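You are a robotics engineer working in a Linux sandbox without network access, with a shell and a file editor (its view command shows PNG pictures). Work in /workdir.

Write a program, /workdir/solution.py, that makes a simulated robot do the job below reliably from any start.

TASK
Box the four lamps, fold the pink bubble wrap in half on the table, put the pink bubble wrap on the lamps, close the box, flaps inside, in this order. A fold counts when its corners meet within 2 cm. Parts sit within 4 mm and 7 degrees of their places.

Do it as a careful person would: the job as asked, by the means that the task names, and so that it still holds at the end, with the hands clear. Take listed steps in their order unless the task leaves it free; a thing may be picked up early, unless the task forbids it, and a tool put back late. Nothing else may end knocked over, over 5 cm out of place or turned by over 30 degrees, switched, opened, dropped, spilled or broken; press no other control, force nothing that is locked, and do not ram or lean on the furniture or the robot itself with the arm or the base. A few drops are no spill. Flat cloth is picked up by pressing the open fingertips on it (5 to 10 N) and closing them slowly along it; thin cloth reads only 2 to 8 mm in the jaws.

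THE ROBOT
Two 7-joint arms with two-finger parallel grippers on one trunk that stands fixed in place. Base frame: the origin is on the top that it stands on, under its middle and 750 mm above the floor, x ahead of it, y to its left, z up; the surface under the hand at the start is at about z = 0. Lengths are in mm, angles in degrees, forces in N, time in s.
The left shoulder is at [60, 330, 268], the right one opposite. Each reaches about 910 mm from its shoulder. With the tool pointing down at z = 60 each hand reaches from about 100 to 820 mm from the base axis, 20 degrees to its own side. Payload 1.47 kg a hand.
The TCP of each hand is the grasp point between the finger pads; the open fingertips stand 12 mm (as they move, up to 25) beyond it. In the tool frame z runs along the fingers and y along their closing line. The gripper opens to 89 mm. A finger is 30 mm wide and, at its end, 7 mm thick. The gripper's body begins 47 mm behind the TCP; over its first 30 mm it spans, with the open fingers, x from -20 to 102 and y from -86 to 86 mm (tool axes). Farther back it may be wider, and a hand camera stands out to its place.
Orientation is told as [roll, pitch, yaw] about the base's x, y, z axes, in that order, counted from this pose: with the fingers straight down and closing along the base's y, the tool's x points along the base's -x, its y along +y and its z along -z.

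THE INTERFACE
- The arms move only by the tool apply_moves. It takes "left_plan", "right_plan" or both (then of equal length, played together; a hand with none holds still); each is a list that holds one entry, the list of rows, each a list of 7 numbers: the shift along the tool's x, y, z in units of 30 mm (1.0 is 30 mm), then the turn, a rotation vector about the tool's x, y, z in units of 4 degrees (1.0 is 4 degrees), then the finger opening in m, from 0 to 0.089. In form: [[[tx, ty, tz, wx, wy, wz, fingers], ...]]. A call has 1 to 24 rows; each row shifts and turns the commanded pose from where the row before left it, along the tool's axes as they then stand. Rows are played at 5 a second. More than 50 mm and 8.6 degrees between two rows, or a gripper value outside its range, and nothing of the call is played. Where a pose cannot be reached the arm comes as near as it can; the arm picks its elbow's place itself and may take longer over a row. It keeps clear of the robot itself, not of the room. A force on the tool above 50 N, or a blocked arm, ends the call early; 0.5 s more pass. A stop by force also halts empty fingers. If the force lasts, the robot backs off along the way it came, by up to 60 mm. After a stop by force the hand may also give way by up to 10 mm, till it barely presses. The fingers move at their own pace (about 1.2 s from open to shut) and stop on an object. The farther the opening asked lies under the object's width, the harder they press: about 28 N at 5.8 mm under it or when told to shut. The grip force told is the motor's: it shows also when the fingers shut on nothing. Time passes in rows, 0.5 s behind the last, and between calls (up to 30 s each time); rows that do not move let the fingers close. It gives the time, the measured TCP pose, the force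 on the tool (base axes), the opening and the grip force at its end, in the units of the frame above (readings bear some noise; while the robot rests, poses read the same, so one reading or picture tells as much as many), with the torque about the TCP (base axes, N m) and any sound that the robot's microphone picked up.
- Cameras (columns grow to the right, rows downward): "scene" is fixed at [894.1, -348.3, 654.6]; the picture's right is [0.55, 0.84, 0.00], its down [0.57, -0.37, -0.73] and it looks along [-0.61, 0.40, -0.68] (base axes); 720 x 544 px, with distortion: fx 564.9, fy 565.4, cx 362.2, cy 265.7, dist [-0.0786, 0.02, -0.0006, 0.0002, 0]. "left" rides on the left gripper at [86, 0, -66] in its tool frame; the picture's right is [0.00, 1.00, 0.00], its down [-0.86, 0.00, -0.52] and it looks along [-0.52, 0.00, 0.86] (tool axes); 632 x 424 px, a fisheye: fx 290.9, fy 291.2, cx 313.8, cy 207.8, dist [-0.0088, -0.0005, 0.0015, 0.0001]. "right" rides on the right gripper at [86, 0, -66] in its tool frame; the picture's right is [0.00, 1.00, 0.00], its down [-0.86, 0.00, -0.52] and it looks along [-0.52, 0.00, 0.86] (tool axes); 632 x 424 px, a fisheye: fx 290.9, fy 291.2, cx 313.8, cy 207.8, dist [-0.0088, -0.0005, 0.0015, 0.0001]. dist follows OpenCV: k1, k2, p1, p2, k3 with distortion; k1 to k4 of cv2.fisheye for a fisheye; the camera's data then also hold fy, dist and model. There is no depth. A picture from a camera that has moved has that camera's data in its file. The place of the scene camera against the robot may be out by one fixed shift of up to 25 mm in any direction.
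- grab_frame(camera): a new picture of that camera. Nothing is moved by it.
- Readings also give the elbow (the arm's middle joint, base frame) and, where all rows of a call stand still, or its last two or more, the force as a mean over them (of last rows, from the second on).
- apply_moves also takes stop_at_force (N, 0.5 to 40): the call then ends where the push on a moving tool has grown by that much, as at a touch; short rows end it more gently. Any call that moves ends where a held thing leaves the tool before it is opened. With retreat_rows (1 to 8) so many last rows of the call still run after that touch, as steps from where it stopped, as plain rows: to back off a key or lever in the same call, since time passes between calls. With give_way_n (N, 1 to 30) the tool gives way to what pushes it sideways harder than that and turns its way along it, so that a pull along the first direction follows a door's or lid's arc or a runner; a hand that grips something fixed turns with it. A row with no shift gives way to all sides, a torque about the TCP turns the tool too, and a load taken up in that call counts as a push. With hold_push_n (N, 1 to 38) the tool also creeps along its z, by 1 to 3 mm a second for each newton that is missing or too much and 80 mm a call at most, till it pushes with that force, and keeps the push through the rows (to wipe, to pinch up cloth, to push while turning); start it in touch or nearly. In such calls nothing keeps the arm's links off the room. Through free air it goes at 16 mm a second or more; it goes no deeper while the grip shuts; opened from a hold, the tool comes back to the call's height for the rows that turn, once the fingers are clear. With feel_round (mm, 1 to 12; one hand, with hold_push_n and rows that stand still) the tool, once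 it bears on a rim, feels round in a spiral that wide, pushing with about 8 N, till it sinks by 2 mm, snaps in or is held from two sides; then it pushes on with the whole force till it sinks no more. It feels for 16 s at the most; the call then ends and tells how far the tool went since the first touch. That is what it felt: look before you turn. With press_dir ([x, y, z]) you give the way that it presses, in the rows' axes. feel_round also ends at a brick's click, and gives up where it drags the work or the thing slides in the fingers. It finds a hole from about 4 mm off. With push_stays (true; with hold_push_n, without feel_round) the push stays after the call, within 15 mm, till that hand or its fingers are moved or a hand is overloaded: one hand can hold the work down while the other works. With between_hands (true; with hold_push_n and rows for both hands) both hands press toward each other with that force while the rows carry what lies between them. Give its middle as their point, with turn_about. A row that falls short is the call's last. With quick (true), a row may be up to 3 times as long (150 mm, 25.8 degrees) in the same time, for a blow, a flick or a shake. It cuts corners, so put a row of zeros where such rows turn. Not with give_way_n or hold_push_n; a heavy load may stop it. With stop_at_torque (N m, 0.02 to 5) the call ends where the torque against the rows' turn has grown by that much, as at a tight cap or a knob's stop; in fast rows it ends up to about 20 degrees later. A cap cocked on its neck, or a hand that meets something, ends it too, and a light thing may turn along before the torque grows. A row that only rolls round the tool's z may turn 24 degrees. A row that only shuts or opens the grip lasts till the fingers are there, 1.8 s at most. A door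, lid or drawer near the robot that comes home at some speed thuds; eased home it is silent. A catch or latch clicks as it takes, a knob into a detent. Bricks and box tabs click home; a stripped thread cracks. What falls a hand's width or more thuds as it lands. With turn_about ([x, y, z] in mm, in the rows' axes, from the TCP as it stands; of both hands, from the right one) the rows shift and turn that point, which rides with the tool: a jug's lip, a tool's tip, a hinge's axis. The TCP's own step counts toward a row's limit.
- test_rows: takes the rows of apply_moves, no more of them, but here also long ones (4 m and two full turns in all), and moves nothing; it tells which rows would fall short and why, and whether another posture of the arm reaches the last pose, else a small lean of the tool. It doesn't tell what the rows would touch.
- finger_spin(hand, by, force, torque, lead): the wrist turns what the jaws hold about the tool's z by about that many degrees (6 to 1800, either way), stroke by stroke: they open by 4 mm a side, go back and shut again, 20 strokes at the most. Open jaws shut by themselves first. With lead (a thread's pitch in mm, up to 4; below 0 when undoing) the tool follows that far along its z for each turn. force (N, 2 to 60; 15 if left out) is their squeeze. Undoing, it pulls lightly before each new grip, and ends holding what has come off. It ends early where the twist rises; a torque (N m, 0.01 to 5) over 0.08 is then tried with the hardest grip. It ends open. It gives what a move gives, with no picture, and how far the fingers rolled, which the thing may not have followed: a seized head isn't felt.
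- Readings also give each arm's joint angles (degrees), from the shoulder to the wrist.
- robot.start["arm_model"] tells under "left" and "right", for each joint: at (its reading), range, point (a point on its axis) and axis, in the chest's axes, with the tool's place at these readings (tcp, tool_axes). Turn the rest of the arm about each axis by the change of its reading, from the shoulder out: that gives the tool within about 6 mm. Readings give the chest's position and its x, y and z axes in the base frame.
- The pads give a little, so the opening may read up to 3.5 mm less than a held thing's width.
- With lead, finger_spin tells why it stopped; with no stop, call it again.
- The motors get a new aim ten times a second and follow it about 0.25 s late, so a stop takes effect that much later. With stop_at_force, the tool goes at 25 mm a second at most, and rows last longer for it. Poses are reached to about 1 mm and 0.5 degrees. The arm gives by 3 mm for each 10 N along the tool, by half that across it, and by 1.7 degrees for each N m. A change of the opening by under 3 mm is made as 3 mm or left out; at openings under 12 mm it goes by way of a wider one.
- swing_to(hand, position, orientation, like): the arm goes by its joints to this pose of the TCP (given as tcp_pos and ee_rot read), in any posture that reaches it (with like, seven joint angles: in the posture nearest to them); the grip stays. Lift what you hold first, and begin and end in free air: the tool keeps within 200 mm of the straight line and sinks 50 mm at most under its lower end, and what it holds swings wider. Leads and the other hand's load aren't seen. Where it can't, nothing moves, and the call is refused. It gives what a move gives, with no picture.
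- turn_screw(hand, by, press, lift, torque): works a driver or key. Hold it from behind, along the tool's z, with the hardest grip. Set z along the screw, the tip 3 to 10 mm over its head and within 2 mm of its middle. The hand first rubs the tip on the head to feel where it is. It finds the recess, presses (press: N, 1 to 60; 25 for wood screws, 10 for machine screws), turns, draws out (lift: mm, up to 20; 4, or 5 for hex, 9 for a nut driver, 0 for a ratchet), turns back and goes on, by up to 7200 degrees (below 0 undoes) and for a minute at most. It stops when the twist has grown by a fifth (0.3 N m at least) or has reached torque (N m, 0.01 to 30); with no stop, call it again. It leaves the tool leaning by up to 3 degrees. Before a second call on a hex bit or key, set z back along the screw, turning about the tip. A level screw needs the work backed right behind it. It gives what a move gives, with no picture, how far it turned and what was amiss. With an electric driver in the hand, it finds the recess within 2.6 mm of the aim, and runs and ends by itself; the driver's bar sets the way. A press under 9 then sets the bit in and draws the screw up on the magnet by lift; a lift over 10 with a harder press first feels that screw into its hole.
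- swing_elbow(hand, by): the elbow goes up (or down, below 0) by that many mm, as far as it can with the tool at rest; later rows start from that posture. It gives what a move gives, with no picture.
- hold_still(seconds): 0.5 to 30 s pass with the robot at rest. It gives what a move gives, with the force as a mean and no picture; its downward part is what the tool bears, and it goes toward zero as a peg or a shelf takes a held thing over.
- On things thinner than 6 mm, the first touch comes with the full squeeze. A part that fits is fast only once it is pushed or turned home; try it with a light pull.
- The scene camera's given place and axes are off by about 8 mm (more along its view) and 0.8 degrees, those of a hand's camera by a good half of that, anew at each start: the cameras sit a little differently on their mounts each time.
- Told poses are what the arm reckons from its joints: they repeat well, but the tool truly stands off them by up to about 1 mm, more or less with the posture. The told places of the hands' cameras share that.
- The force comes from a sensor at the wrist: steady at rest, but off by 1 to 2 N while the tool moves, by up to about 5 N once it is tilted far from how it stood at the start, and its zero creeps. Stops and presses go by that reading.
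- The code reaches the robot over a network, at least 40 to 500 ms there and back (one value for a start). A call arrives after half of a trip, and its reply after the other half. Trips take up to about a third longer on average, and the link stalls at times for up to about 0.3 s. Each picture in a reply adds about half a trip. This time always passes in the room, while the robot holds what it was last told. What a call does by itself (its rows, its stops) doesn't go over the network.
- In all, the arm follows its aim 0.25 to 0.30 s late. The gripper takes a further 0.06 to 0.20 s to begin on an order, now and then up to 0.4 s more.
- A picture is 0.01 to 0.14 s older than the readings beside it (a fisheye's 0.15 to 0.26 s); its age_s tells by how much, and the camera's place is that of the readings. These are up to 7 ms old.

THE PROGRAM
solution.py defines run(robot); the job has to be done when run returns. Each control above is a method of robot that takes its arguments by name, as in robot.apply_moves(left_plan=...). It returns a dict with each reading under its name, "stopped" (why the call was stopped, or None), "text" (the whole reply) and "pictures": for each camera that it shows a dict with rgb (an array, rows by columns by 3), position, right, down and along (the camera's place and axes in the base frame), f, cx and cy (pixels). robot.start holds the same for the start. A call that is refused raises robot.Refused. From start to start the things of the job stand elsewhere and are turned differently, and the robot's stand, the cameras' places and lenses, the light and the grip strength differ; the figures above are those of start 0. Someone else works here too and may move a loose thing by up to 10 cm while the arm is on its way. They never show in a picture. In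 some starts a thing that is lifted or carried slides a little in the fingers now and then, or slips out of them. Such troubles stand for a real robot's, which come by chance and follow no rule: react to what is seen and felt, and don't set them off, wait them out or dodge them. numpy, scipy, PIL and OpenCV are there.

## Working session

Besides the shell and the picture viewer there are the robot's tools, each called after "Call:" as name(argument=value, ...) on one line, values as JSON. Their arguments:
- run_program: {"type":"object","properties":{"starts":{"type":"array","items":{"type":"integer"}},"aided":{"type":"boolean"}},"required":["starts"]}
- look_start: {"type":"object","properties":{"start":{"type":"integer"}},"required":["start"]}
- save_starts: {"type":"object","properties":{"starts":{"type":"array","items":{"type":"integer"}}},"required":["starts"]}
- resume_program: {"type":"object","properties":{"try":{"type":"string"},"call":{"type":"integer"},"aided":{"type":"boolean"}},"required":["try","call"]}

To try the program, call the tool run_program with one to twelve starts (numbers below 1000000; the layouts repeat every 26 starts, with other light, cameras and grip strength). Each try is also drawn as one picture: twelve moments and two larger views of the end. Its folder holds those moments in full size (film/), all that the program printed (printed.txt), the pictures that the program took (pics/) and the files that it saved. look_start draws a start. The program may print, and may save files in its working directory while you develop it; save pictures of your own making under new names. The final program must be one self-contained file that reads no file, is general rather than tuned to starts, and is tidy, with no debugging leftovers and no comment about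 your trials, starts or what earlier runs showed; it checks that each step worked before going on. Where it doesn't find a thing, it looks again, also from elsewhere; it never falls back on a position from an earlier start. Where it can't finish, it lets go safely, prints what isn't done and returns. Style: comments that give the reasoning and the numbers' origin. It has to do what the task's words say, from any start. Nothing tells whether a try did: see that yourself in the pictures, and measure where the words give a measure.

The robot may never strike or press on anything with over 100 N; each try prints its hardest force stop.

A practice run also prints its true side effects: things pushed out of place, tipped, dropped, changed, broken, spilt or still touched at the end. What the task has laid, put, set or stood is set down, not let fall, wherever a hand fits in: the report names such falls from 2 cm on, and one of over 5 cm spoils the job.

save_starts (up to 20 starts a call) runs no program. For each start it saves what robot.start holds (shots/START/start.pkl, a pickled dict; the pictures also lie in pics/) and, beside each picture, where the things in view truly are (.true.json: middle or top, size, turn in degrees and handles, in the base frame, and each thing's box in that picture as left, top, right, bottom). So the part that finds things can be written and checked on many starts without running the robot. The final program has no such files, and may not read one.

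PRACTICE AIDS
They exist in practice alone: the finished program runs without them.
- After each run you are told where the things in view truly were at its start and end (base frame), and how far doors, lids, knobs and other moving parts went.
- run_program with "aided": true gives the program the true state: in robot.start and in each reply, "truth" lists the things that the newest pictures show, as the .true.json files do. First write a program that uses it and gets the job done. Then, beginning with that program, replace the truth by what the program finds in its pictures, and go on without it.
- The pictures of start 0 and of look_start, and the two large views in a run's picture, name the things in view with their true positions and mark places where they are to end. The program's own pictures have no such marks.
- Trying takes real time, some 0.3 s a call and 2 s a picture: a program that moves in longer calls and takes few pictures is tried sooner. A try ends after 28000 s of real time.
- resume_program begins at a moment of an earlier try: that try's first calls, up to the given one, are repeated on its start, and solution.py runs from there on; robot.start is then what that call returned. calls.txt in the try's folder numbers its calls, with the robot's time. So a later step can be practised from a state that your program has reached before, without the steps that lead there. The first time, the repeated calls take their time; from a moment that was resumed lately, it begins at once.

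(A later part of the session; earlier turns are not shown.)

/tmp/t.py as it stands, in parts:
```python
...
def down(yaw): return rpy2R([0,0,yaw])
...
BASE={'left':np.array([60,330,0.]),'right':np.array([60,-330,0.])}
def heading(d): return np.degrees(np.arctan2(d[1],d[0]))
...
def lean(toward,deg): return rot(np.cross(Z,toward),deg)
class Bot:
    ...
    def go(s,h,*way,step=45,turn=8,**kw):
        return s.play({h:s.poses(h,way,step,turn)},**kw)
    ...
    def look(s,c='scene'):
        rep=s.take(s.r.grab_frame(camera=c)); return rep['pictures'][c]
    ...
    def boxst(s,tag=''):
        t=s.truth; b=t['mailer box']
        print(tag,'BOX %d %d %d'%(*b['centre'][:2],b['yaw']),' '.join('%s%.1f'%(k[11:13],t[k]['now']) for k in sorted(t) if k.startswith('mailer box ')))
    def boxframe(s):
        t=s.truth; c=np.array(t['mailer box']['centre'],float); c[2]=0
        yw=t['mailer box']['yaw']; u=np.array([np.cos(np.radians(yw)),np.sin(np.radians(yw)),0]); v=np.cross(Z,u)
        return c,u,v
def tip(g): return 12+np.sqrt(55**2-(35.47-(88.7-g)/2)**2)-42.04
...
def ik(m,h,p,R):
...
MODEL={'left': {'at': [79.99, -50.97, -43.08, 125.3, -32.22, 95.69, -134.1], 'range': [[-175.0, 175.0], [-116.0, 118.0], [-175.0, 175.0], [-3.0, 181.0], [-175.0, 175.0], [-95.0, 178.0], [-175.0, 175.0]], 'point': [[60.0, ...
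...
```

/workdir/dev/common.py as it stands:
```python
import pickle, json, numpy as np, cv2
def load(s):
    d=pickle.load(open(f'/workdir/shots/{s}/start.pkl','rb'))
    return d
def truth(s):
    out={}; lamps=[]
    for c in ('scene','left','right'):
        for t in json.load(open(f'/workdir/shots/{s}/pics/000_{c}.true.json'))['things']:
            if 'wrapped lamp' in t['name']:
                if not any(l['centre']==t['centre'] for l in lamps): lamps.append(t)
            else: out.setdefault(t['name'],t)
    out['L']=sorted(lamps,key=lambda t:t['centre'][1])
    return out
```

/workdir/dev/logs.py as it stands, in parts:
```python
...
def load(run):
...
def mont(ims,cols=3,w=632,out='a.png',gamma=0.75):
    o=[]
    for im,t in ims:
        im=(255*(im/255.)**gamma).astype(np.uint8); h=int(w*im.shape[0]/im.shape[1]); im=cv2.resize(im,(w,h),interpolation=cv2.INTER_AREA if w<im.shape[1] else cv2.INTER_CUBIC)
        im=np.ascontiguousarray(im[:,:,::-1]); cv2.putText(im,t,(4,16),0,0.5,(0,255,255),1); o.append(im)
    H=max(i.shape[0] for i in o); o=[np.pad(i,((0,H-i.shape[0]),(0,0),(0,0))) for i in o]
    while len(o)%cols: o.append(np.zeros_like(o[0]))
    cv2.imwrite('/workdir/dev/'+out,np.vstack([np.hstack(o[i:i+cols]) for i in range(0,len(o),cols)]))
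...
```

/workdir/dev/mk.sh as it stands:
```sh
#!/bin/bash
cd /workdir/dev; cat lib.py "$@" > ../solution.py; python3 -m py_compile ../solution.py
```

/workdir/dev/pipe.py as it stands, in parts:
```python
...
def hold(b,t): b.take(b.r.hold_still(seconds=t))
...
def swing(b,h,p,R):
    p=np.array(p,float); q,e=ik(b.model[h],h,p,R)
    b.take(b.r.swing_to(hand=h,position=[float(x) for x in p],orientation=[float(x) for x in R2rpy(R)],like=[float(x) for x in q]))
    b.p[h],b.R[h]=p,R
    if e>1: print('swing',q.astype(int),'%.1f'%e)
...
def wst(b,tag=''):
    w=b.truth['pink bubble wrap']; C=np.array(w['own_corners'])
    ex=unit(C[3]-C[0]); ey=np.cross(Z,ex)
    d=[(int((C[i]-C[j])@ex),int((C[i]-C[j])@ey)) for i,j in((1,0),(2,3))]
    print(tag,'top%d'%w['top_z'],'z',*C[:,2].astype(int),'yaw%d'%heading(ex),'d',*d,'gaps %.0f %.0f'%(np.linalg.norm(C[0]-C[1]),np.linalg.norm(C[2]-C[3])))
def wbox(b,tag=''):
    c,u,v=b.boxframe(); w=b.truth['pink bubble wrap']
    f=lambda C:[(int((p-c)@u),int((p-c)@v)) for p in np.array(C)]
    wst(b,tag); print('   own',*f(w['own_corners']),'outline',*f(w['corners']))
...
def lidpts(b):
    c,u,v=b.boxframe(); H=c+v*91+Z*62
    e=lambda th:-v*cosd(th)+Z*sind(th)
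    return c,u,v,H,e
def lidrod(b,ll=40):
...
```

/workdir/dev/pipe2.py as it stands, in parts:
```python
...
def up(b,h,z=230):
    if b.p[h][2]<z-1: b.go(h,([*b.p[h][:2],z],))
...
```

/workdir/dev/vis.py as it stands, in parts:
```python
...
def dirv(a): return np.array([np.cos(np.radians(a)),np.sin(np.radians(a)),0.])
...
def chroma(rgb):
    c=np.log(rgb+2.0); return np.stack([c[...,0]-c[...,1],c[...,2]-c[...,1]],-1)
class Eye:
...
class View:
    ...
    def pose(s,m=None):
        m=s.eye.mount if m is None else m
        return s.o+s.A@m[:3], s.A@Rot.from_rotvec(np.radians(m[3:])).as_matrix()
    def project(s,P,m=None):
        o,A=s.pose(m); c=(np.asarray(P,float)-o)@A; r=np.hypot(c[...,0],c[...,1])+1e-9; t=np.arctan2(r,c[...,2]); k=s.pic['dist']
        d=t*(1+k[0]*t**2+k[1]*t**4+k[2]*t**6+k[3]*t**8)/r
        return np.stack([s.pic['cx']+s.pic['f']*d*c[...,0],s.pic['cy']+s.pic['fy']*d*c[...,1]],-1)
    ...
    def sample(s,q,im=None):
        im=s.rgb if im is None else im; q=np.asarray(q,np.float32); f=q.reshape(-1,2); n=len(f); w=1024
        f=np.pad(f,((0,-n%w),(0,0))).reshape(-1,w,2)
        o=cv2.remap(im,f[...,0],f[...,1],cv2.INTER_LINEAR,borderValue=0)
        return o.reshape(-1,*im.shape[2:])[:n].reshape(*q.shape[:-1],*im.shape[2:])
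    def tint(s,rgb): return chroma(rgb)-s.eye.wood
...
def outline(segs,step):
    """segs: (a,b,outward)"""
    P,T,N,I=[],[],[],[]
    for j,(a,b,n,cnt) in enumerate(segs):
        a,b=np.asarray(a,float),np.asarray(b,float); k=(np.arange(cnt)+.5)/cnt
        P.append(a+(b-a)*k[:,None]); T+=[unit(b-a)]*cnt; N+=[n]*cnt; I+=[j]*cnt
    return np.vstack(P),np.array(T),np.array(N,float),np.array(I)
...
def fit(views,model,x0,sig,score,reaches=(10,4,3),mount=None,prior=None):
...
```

Call:
resume_program(try="041_start27", call=168, aided=true)

```text
start 27: the program ran to its end; ended at 346 s after 30 calls; force stops 0; side effects: box lid is still touched; box tuck is still touched; picture: runs/042_start27/film.png
truly, at the start (base frame, mm): mailer box middle [389.0, -263.0, 30.0], turned -8.0 degrees; long wrapped lamp middle [263.0, 154.0, 21.0], turned -87.0 degrees; short wrapped lamp middle [336.0, 76.0, 21.0], turned -94.0 degrees; long wrapped lamp middle [262.0, 11.0, 21.0], turned -88.0 degrees; long wrapped lamp middle [237.0, -84.0, 21.0], turned -83.0 degrees; pink bubble wrap middle [540.0, 15.0, 2.0], its own corners [[458.0, 170.0, 2.0], [457.0, -140.0, 3.0], [622.0, -140.0, 2.0], [623.0, 170.0, 2.0]], 100% lying open; lamps top [389.0, -263.0, 45.0], turned -8.0 degrees; mailer box tuck flap middle [428.0, 8.0, 74.0], turned to 68.0 degrees (shut 90.0, open 0.0); mailer box right flap middle [521.0, -279.0, 76.0], turned to 152.1 degrees (shut 0.0, open 180.0); mailer box lid middle [415.0, -85.0, 60.0], turned to 180.9 degrees (shut 0.0, open 180.0); mailer box left flap middle [254.0, -241.0, 58.0], turned to 180.1 degrees (shut 0.0, open 180.0); white weighing tray middle [295.0, 258.0, 13.0], turned -90.0 degrees; green pass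 sticker middle [350.0, 358.0, 1.0], turned -70.0 degrees; green pass sticker middle [300.0, 355.0, 1.0], turned -80.0 degrees; sticker sheet middle [300.0, 355.0, 0.0], turned -86.0 degrees; marker pen middle [460.0, 370.0, 9.0], turned -70.0 degrees
truly, at the end (base frame, mm): mailer box middle [402.0, -210.0, 30.0], turned -1.0 degrees; long wrapped lamp middle [330.0, -208.0, 24.0], turned 0.0 degrees; short wrapped lamp middle [384.0, -211.0, 24.0], turned -3.0 degrees; long wrapped lamp middle [430.0, -209.0, 24.0], turned -3.0 degrees; long wrapped lamp middle [474.0, -210.0, 24.0], turned 1.0 degrees; pink bubble wrap middle [406.0, -212.0, 49.0], its own corners [[329.0, -278.0, 43.0], [325.0, -289.0, 46.0], [489.0, -272.0, 46.0], [494.0, -282.0, 40.0]], 50% lying open; table top [350.0, -50.0, 0.0], turned -90.0 degrees; lamps top [402.0, -210.0, 45.0], turned -1.0 degrees; mailer box tuck flap middle [400.0, -289.0, 107.0], turned to 95.0 degrees (shut 90.0, open 0.0); mailer box lid middle [403.0, -202.0, 92.0], turned to 20.1 degrees (shut 0.0, open 180.0); mailer box right flap middle [465.0, -208.0, 60.0], turned to 2.0 degrees (shut 0.0, open 180.0); mailer box left flap middle [340.0, -206.0, 60.0], turned to 2.0 degrees (shut 0.0, open 180.0); blue bin middle [399.0, -632.0, 65.0], turned -96.0 degrees; large bubble wrap sheet middle [411.0, -634.0, 24.0], its own corners [[285.0, -523.0, 43.0], [255.0, -714.0, 37.0], [549.0, -744.0, 39.0], [559.0, -552.0, 39.0]], 89% lying open; small bubble wrap sheet middle [407.0, -632.0, 10.0], its own corners [[272.0, -531.0, 10.0], [254.0, -702.0, 10.0], [542.0, -733.0, 10.0], [560.0, -562.0, 10.0]], 100% lying open; small bubble wrap sheet middle [417.0, -634.0, 15.0], its own corners [[281.0, -535.0, 15.0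], [265.0, -706.0, 15.0], [553.0, -734.0, 14.0], [570.0, -562.0, 15.0]], 100% lying open
truly, parts that move: mailer box tuck flap turns from 90 (shut) to 0 (open) degrees: 68 at the start, 67.9 to 95 on the way, 95 at the end; mailer box right flap turns from 0 (shut) to 180 (open) degrees: 152.1 at the start, -0 to 152.6 on the way, 2 at the end; mailer box lid turns from 0 (shut) to 180 (open) degrees: 180.9 at the start, 20.1 to 195 on the way, 20.1 at the end; mailer box left flap turns from 0 (shut) to 180 (open) degrees: 180.1 at the start, -0 to 180.5 on the way, 2 at the end; parcel scale tare button slides from 0 (shut) to 2 (open) mm: -0 at the start, -0 to -0 on the way, -0 at the end; print key slides from 0 (shut) to 3 (open) mm: -0 at the start, -0 to -0 on the way, -0 at the end
start top85 z 39 43 47 42 yaw3 d (-13, -1) (-12, 5) gaps 14 15
   own (-69, -77) (-82, -79) (82, -62) (95, -67) outline (95, -67) (86, 54) (-91, 42) (-82, -79)
 half top86 z 41 43 48 40 yaw-1 d (4, -9) (1, 21) gaps 11 23
 deep top89 z 41 43 50 40 yaw-1 d (5, -11) (1, 21) gaps 13 23
 down top83 z 43 46 57 40 yaw-1 d (3, -13) (0, 12) gaps 15 21
 BOX 400 -169 0 le2.1 li183.7 ri152.6 tu67.9
 free top91 z 41 43 57 40 yaw-1 d (4, -9) (0, 19) gaps 11 26
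 half top79 z 41 44 47 40 yaw0 d (-3, -8) (-5, 12) gaps 9 16
 deep top69 z 41 44 45 39 yaw0 d (-4, -7) (-6, 10) gaps 9 14
 down top67 z 41 44 46 40 yaw0 d (-6, -6) (-7, 7) gaps 10 12
 BOX 400 -168 0 le35.7 li184.1 ri2.7 tu67.9
 free top74 z 41 43 46 39 yaw0 d (-3, -8) (-5, 13) gaps 9 16
FLAPS top74 z 41 43 46 39 yaw0 d (-3, -8) (-5, 13) gaps 9 16
   own (-72, -70) (-76, -78) (88, -58) (93, -72) outline (93, -72) (84, 64) (-86, 53) (-76, -78)
PIN top74 z 41 43 46 39 yaw0 d (-3, -8) (-5, 13) gaps 9 16
  HEARD thud, thud 329.3
  HEARD thud 337.3
HELD top56 z 43 46 46 40 yaw0 d (-4, -11) (-5, 8) gaps 12 12
  HEARD thud 342.2
lid35 BOX 402 -197 -1 le-0.0 li43.3 ri-0.0 tu78.7
  HEARD thud 345.5
lid12 top59 z 43 46 46 40 yaw-1 d (-3, -11) (-5, 9) gaps 12 13
   own (-71, -69) (-75, -80) (88, -60) (93, -70) outline (93, -70) (84, 69) (-87, 53) (-75, -80)
```

```bash
cd /workdir; for s in 4 6; do grep "grab_frame" runs/041_start$s/calls.txt | sed -n 33p; done; cat > dev/x1.py <<'E'
def snap(b,h,tag): b.look(h)
def flap(b,sg,first,t=3,deep=(55,-58,85),end=(50,-58,71)):
    h='right'; c,u,v=b.boxframe()
    R=lean(-v,40)@down(heading(v))
    at=lambda uu,vv,z: c+u*sg*uu+v*vv+Z*z-R[:,2]*tip(0)
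    if first: up(b,h); swing(b,h,at(150,-125,190),R)
    b.go(h,(at(150,-125,170),R,0),(at(150,-125,22),))
    b.go(h,*[(at(*w),) for w in ((150,-72,22),(148,-72,50),(140,-70,78),(122,-66,98),(100,-60,108),(72,-58,102),deep)],step=14)
    b.go(h,(at(*end),),step=5); hold(b,t)
    b.go(h,(at(55,-58,90),),(at(70,-60,130),),(at(70,-90,170),),step=20); wst(b,' free')
def lower(b,thold=10):
    c,u,v,H,e=lidpts(b)
    RR=lean(-v,45)@down(heading(v))
    low=lambda R,g: (R[:,2]*tip(g)+R[:,0]*15*np.sign(-R[2,0]))
    g=80; q=c-v*72-low(RR,g); RL,at=lidrod(b); zt=RL[:,2]
    p=at(188.5)
    b.go('right',(q+Z*130,RR,g),(q+Z*115,None,g,3))
    b.go('right',(q+Z*68,),step=12); b.go('right',(q+Z*58,),step=3)
    up(b,'left'); swing(b,'left',p+v*50+Z*170,RL)
    b.go('left',(p+v*50+Z*60,None,0,4),(p+v*50,None,0,3),(p,None,0,3)); wst(b,'HELD'); b.boxst()
    b.go('left',*[(at(t),) for t in np.linspace(188.5,35,22)[1:]],step=25); b.boxst('lid35')
    b.go('right',(b.p['right']+Z*6,),(b.p['right']+Z*8-v*60,),step=15)
    b.go('left',*[(at(t),) for t in (28,20,14,12.2)]); b.look('right'); b.go('left',(at(4),),step=6); b.boxst('lid4')
def run(robot):
    b=Bot(robot); b.look('scene'); b.look('right'); wbox(b,'start'); c,u,v=b.boxframe()
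    b.go('right',(b.p['right']-v*60+Z*30,))
    flap(b,-1,True); flap(b,1,False)
    lower(b); wbox(b,'lid')
E
cd dev; ./mk.sh pipe.py pipe2.py x1.py
```

```text
170 294.9 s grab_frame
170 349.1 s grab_frame
```

Call:
resume_program(try="041_start4", call=168, aided=true)

```text
start 4: the program ran to its end; ended at 345 s after 25 calls; force stops 0; side effects: box lid is still touched; picture: runs/043_start4/film.png
truly, at the start (base frame, mm): mailer box middle [282.0, -86.0, 30.0], turned -22.0 degrees; long wrapped lamp middle [284.0, 358.0, 21.0], turned -83.0 degrees; short wrapped lamp middle [318.0, 277.0, 21.0], turned -91.0 degrees; long wrapped lamp middle [310.0, 210.0, 21.0], turned -88.0 degrees; long wrapped lamp middle [323.0, 114.0, 21.0], turned -65.0 degrees; pink bubble wrap middle [540.0, 215.0, 2.0], its own corners [[458.0, 370.0, 2.0], [458.0, 60.0, 3.0], [623.0, 60.0, 2.0], [623.0, 370.0, 2.0]], 100% lying open; table top [350.0, 150.0, 0.0], turned -90.0 degrees; lamps top [282.0, -86.0, 45.0], turned -22.0 degrees; mailer box lid middle [349.0, 81.0, 60.0], turned to 180.9 degrees (shut 0.0, open 180.0); mailer box right flap middle [407.0, -133.0, 76.0], turned to 152.1 degrees (shut 0.0, open 180.0); mailer box tuck flap middle [383.0, 168.0, 74.0], turned to 68.0 degrees (shut 90.0, open 0.0); marker pen middle [460.0, 570.0, 9.0], turned -70.0 degrees; white weighing tray middle [295.0, 458.0, 13.0], turned -90.0 degrees; green pass sticker middle [350.0, 558.0, 1.0], turned -70.0 degrees; packing card middle [580.0, 620.0, 1.0], turned -2.0 degrees; green pass sticker middle [300.0, 555.0, 1.0], turned -80.0 degrees
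truly, at the end (base frame, mm): mailer box middle [400.0, 31.0, 30.0], turned -1.0 degrees; long wrapped lamp middle [328.0, 34.0, 24.0], turned 1.0 degrees; short wrapped lamp middle [382.0, 30.0, 24.0], turned -2.0 degrees; long wrapped lamp middle [428.0, 29.0, 24.0], turned -3.0 degrees; long wrapped lamp middle [472.0, 30.0, 24.0], turned 2.0 degrees; pink bubble wrap middle [401.0, 40.0, 49.0], its own corners [[311.0, -21.0, 46.0], [318.0, -29.0, 49.0], [483.0, -30.0, 46.0], [475.0, -40.0, 41.0]], 50% lying open; table top [350.0, 150.0, 0.0], turned -90.0 degrees; lamps top [400.0, 31.0, 45.0], turned -1.0 degrees; mailer box tuck flap middle [399.0, -61.0, 60.0], turned to 67.9 degrees (shut 90.0, open 0.0); mailer box lid middle [400.0, 33.0, 68.0], turned to 4.2 degrees (shut 0.0, open 180.0); mailer box right flap middle [463.0, 33.0, 59.0], turned to 1.2 degrees (shut 0.0, open 180.0); blue bin middle [399.0, -432.0, 65.0], turned -96.0 degrees; large bubble wrap sheet middle [411.0, -434.0, 24.0], its own corners [[285.0, -323.0, 43.0], [256.0, -514.0, 37.0], [549.0, -544.0, 39.0], [559.0, -352.0, 39.0]], 89% lying open
truly, parts that move: mailer box lid turns from 0 (shut) to 180 (open) degrees: 180.9 at the start, 4.2 to 184.7 on the way, 4.2 at the end; mailer box right flap turns from 0 (shut) to 180 (open) degrees: 152.1 at the start, -0 to 152.6 on the way, 1.2 at the end; mailer box tuck flap turns from 90 (shut) to 0 (open) degrees: 68 at the start, 67.8 to 68 on the way, 67.9 at the end; mailer box left flap turns from 0 (shut) to 180 (open) degrees: 180.1 at the start, -0 to 180.6 on the way, 1.2 at the end; parcel scale tare button slides from 0 (shut) to 2 (open) mm: -0 at the start, -0 to -0 on the way, -0 at the end
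start top86 z 45 47 46 40 yaw-4 d (12, -7) (11, 17) gaps 15 22
   own (-87, -60) (-75, -68) (90, -56) (77, -73) outline (83, 65) (-82, 63) (-87, -60) (77, -73)
 free top83 z 46 46 47 41 yaw-10 d (19, -8) (16, 25) gaps 22 31
 free top73 z 46 49 46 40 yaw-6 d (7, -5) (6, 14) gaps 10 17
  HEARD thud, thud 329.5
HELD top56 z 46 49 46 41 yaw-6 d (7, -7) (6, 10) gaps 11 14
 BOX 400 31 -1 le-0.0 li184.7 ri-0.0 tu67.8
lid35 BOX 400 31 -1 le-0.0 li35.3 ri-0.0 tu67.9
lid4 BOX 400 31 -1 le1.2 li4.2 ri1.2 tu67.9
lid top57 z 46 49 46 41 yaw-6 d (7, -7) (6, 10) gaps 11 14
   own (-88, -53) (-80, -61) (84, -59) (76, -69) outline (84, 75) (-81, 79) (-80, -61) (76, -69)
```

```bash
cd /workdir; cat runs/043*/printed.txt
```

```text
start top86 z 45 47 46 40 yaw-4 d (12, -7) (11, 17) gaps 15 22
   own (-87, -60) (-75, -68) (90, -56) (77, -73) outline (83, 65) (-82, 63) (-87, -60) (77, -73)
 free top83 z 46 46 47 41 yaw-10 d (19, -8) (16, 25) gaps 22 31
 free top73 z 46 49 46 40 yaw-6 d (7, -5) (6, 14) gaps 10 17
  HEARD thud, thud 329.5
HELD top56 z 46 49 46 41 yaw-6 d (7, -7) (6, 10) gaps 11 14
 BOX 400 31 -1 le-0.0 li184.7 ri-0.0 tu67.8
lid35 BOX 400 31 -1 le-0.0 li35.3 ri-0.0 tu67.9
lid4 BOX 400 31 -1 le1.2 li4.2 ri1.2 tu67.9
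lid top57 z 46 49 46 41 yaw-6 d (7, -7) (6, 10) gaps 11 14
   own (-88, -53) (-80, -61) (84, -59) (76, -69) outline (84, 75) (-81, 79) (-80, -61) (76, -69)
```

```bash
cd /workdir/dev; cat > t6.py <<'E'
from vis import *
import common
for s in range(26):
    T=common.truth(s); b=T['mailer box']; c=np.array(b['centre']); v=dirv(b['yaw']+90); u=dirv(b['yaw'])
    y0=round((T['white weighing tray']['centre'][1]-308)/50)*50 if 'white weighing tray' in T else round((T['pink bubble wrap']['centre'][1]-65)/50)*50
    x0=-50 if s==20 else 0
    B=np.array([399+x0,y0-582,0]); n=dirv(84); w=c-v*91
    A=np.array([500,y0-265,0])
    gap=(w-B)@n-130.5
    o=''
    for l in T['L']:
        p=np.array(l['centre']); d=dirv(l['yaw']+90)*l['size'][1]/2; e=max((p+d,p-d),key=lambda q:q[0])
        o+=' %d:L%d R%d'%(l['size'][1],np.linalg.norm((p-BASE['left'])[:2]),np.linalg.norm((p-BASE['right'])[:2]))
        if e[0]>410 and e[1]-25<A[1]+176+5: o+=' UNDER'
    print(s,'y0',y0,'box',c[:2],b['yaw'],'wall-bin %d'%gap,'wall-base %d'%np.linalg.norm((w-BASE['right'])[:2]),'A:L%d'%np.linalg.norm(A-BASE['left']),o)
E
python3 t6.py; tail -12 /workdir/runs/041_start20/printed.txt | cut -c1-250
```

```text
0 y0 50 box [ 399. -199.] -13.0 wall-bin 110 wall-base 321 A:L700  158:L418 R416 171:L324 R497 134:L305 R570 170:L237 R628
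1 y0 -50 box [ 389. -263.] -8.0 wall-bin 144 wall-base 317 A:L780  158:L450 R303 171:L377 R396 134:L375 R490 170:L268 R524
2 y0 50 box [ 512. -207.] -43.0 wall-bin 131 wall-base 394 A:L700  158:L427 R478 171:L293 R485 134:L281 R565 170:L291 R650
3 y0 50 box [ 251. -189.] -74.0 wall-bin 161 wall-base 155 A:L700  158:L447 R453 171:L331 R506 134:L357 R604 170:L224 R620
4 y0 150 box [282. -86.] -22.0 wall-bin 113 wall-base 246 A:L625  158:L340 R516 171:L277 R595 134:L263 R659 170:L225 R723
5 y0 -50 box [ 246. -240.] -73.0 wall-bin 207 wall-base 117 A:L780  158:L432 R318 171:L408 R425 134:L347 R482 170:L274 R531
6 y0 100 box [ 287. -130.] -87.0 wall-bin 193 wall-base 238 A:L662  158:L389 R488 171:L307 R552 134:L239 R601 170:L257 R687
7 y0 150 box [328. -61.] -14.0 wall-bin 140 wall-base 305 A:L625  158:L279 R455 171:L277 R595 134:L305 R677 170:L281 R745
8 y0 50 box [ 388. -192.] -71.0 wall-bin 168 wall-base 265 A:L700  158:L407 R413 171:L322 R497 134:L300 R569 170:L314 R655
9 y0 0 box [ 296. -216.] -95.0 wall-bin 221 wall-base 189 A:L740  158:L439 R433 171:L363 R464 134:L320 R523 170:L254 R575
10 y0 50 box [ 408. -187.] -18.0 wall-bin 124 wall-base 324 A:L700  158:L419 R452 171:L323 R498 134:L318 R583 170:L254 R632
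11 y0 -50 box [ 307. -281.] -55.0 wall-bin 149 wall-base 172 A:L780  158:L454 R333 171:L394 R417 134:L330 R460 170:L314 R549
12 y0 -50 box [ 466. -271.] 76.0 wall-bin 222 wall-base 495 A:L780  158:L452 R290 171:L410 R427 134:L379 R492 170:L321 R546
13 y0 50 box [ 439. -202.] -78.0 wall-bin 173 wall-base 309 A:L700  158:L357 R380 171:L297 R484 134:L235 R545 170:L197 R620
14 y0 50 box [ 317. -157.] -15.0 wall-bin 143 wall-base 248 A:L700  158:L377 R423 171:L347 R518 134:L291 R567 170:L175 R604
15 y0 0 box [ 344. -232.] -17.0 wall-bin 122 wall-base 257 A:L740  158:L411 R323 171:L385 R481 134:L327 R540 170:L272 R590
16 y0 -50 box [ 404. -272.] 26.0 wall-bin 150 wall-base 384 A:L780  158:L473 R342 171:L406 R422 134:L353 R467 170:L311 R552
17 y0 50 box [ 308. -190.] -4.0 wall-bin 109 wall-base 246 A:L700  158:L356 R374 171:L308 R490 134:L291 R567 170:L241 R630
18 y0 50 box [ 350. -240.] -18.0 wall-bin 65 wall-base 261 A:L700  158:L376 R385 171:L312 R492 134:L307 R576 170:L186 R611
19 y0 50 box [ 389. -183.] -36.0 wall-bin 136 wall-base 285 A:L700  158:L365 R401 171:L359 R523 134:L291 R567 170:L272 R632
20 y0 150 box [243. -55.] -100.0 wall-bin 239 wall-base 305 A:L625  158:L322 R503 171:L272 R590 134:L190 R638 170:L240 R727
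21 y0 50 box [ 405. -177.] -4.0 wall-bin 132 wall-base 344 A:L700  158:L381 R427 171:L331 R495 134:L281 R574 170:L261 R644
22 y0 50 box [ 385. -196.] -95.0 wall-bin 200 wall-base 273 A:L700  158:L374 R384 171:L339 R510 134:L322 R591 170:L299 R656
23 y0 0 box [ 335. -221.] -11.0 wall-bin 131 wall-base 258 A:L740  171:L350 R442 134:L351 R545 170:L267 R582
24 y0 50 box [ 333. -185.] -94.0 wall-bin 204 wall-base 236 A:L700  158:L433 R446 UNDER 171:L359 R526 134:L274 R553 170:L240 R636
25 y0 50 box [ 360. -186.] -7.0 wall-bin 118 wall-base 293 A:L700  158:L426 R422 171:L281 R463 134:L347 R599 170:L284 R649
    p,R=viewpose(target,dist,az,tilt); up(b,h,min(200,p[2]))
                                       ~~^^^^^^^^^^^^^^^^^^^
  File "solution.py", line 293, in up
    if b.p[h][2]<z-1: b.go(h,([*b.p[h][:2],z],))
                      ~~~~^^^^^^^^^^^^^^^^^^^^^^
  File "solution.py", line 84, in go
    return s.play({h:s.poses(h,way,step,turn)},**kw)
           ~~~~~~^^^^^^^^^^^^^^^^^^^^^^^^^^^^^^^^^^^
  File "solution.py", line 75, in play
    if e>30 and not rep['stopped'] and 'hold_push_n' not in kw: s.st(h,'SHORT'); raise RuntimeError('short')
                                                                                 ^^^^^^^^^^^^^^^^^^^^^^^^^^^
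RuntimeError: short
```

```bash
cd /workdir/dev; cat > t7.py <<'E'
from vis import *
import vis,logs,pickle,time
np.set_printoptions(precision=2,suppress=True,linewidth=200)
M=pickle.load(open('mounts.pkl','rb')); ims=[]
for run in ('041_start2','041_start4','041_start6','041_start27','041_start38'):
    L=logs.load(run)
    for e in L:
        if e['tag'] not in('two','three','four','heldlamp171','heldlamp170'): continue
        h=e['cam']; eye=Eye(); eye.mount,eye.wood=M[run,h]; v=View(eye,e['pic'],e['p'],e['R'],e['g']); T=e['truth']; b=T['mailer box']
        c=np.array([*b['centre'][:2],0]); u,w=dirv(b['yaw']),dirv(b['yaw']+90)
        sm=cv2.GaussianBlur(v.rgb,(0,0),1.5)
        P=np.array([c+u*a+w*bb+Z*58 for a in(-135,-125,-115,115,125) for bb in range(-60,70,10)]); q=v.project(P); ok=v.sample(q,v.free)>0
        ref=np.median(chroma(v.sample(q[ok],sm)),0)
        U,W=np.meshgrid(np.arange(-130,131,1.),np.arange(130,-131,-1.)); G=c+U[...,None]*u+W[...,None]*w+Z*(28 if e['tag'][0]!='h' else e['p'][2]-10)
        d=chroma(v.sample(v.project(G),sm))-ref
        s=d[...,1]-.3*d[...,0]
        ims.append((np.clip(np.stack([s/.15*255]*3,-1),0,255).astype(np.uint8),run[9:]+e['tag']))
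logs.mont(ims,5,300,gamma=1)
E
python3 t7.py
```

```text
(no output)
```

View /workdir/dev/a.png

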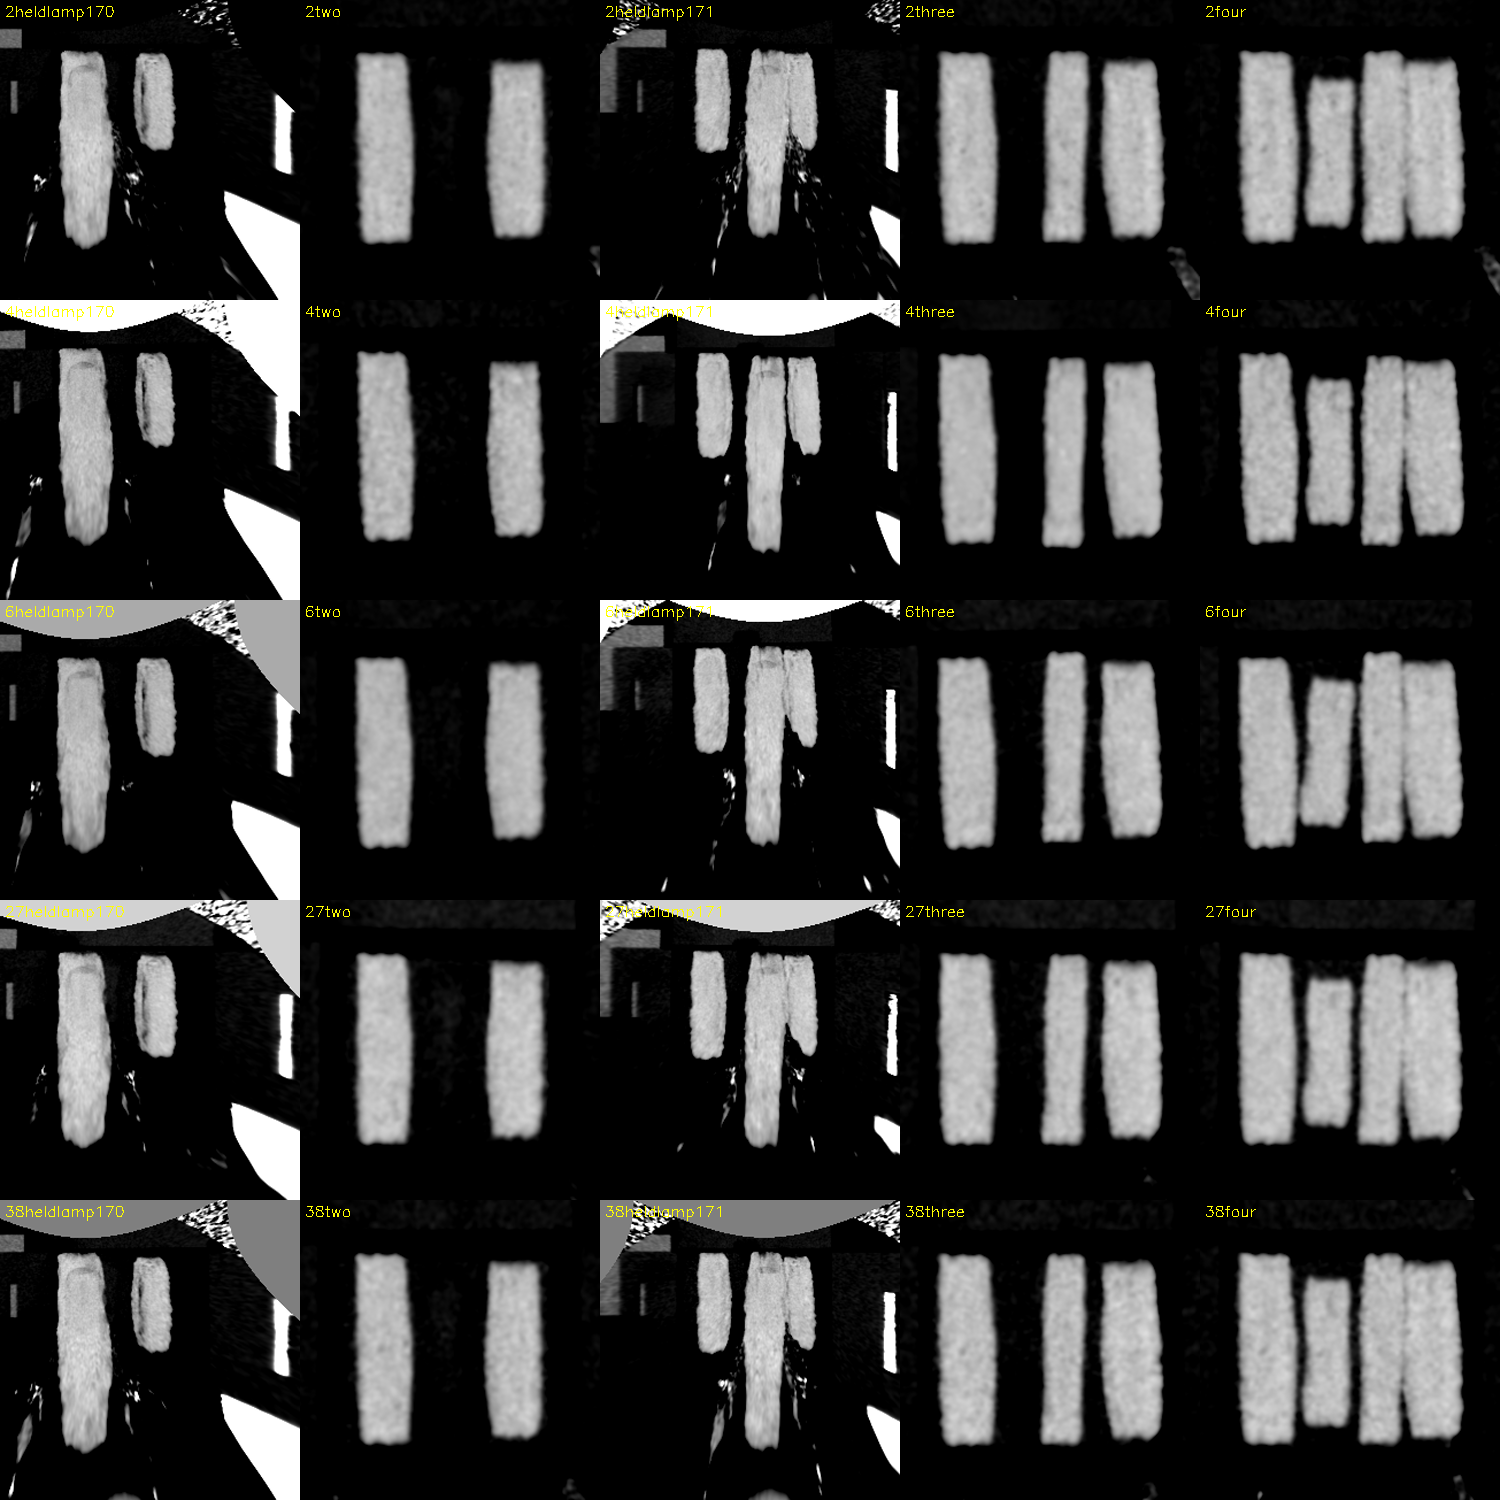

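```bash
cd /workdir/dev; cat > t8.py <<'E'
from vis import *
import vis,logs,pickle,time
np.set_printoptions(precision=2,suppress=True,linewidth=200)
M=pickle.load(open('mounts.pkl','rb')); ims=[]
for z in (135,200,330):
  for r in (650,690,710,730):
    p=BASE['right']+dirv(70)*r+Z*z; print(z,r,'%.1f'%ik(MODEL['right'],'right',p,down(180))[1],end=' | ')
print()
def binm(x,o):
    c=np.array([x[0],x[1],0]); u,v=dirv(x[2]),dirv(x[2]+90); S=[]
    for sg in(-1,1):
        for d,t,half,span in((v*sg,u,x[4]/2,150),(u*sg,v,x[3]/2,85)):
            rim,foot=c+d*half+Z*128,c+d*(half-x[5]); lean_=lambda p:((p-o)@d)/(o[2]-p[2])
            p=max((rim,foot),key=lean_); S.append((p-t*span,p+t*span,d,16))
    return outline(S,0)
Y0={'2':50,'4':150,'6':100,'20':150,'27':-50,'38':-50}
for run in ('041_start2','041_start4','041_start6','041_start20','041_start27','041_start38'):
    L=logs.load(run)
    for e in L:
        h=e['cam']; eye=Eye(); eye.mount,eye.wood=M[run,h]
        if e['tag']=='survey' and h=='right':
            v=View(eye,e['pic'],e['p'],e['R'],e['g']); xt=np.array([399-50*(run[-2:]=='20'),Y0[run[9:]]-582,-6,395,261,25.])
            blue=lambda v,S:np.clip((v.tint(S)[...,1]-v.tint(S)[...,0]-1.0)/.4,0,1)
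            y,r,obs=fit([v],lambda x:binm(x,v.pose()[0]),xt,[20,20,5,.1,.1,20],blue,reaches=(10,4,3)); print(run,'bin',y-xt,len(r),(abs(r)<1).sum(),v.tint(v.sample(v.project(np.array([[xt[0],xt[1]+128,128],[xt[0],xt[1],30],[xt[0],xt[1]+120,40]])))).tolist().__repr__()[:0],v.tint(v.sample(v.project(np.array([[xt[0],xt[1]+126,128],[xt[0],xt[1]-40,30],[xt[0],xt[1]+115,40]])))).ravel())
        if e['tag'] in('shutside','shutfront'):
            v=View(eye,e['pic'],e['p'],e['R'],e['g']); b=e['truth']['mailer box']; c=np.array([*b['centre'][:2],63]); ims.append((v.rgb.astype(np.uint8),run))
            print('   lid outer',v.tint(np.median(v.sample(v.project(c+np.array([[a,bb,0] for a in(-90,90) for bb in range(-80,80,10)]))),0)))
logs.mont(ims[:6],3,632)
E
python3 t8.py
```

```text
135 650 0.0 | 135 690 0.0 | 135 710 0.0 | 135 730 9.3 | 200 650 0.0 | 200 690 0.0 | 200 710 6.1 | 200 730 17.9 | 330 650 1.9 | 330 690 23.7 | 330 710 34.7 | 330 730 45.7 | 
041_start2 bin [-0.05 -3.57  0.57 -0.    0.    0.  ] 48 43  [-0.53  1.06 -0.28  0.53 -0.07  0.49]
   lid outer [-0.13  0.08]
   lid outer [-0.14  0.05]
041_start4 bin [-0.98 -1.7   0.37 -0.   -0.   12.87] 54 50  [-0.47  1.   -0.29  0.54  0.14  0.25]
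   lid outer [-0.13  0.07]
   lid outer [-0.12  0.06]
041_start6 bin [ 2.03 -2.35  0.78 -0.   -0.   30.44] 60 54  [-0.49  1.03 -0.3   0.52  0.02 -0.25]
041_start20 bin [ 0.94 -2.18  0.4   0.   -0.   13.75] 48 46  [-0.56  1.06 -0.29  0.52 -0.14  0.29]
041_start27 bin [-5.67 -4.15 -0.15 -0.   -0.   21.78] 52 40  [-0.49  0.97 -0.31  0.55 -0.34  0.61]
   lid outer [-0.13  0.08]
   lid outer [-0.13  0.07]
041_start38 bin [-1.7  -6.33  0.63  0.   -0.   12.7 ] 47 38  [-0.59  1.05 -0.31  0.55 -0.32  0.46]
   lid outer [-0.14  0.09]
   lid outer [-0.14  0.07]
```

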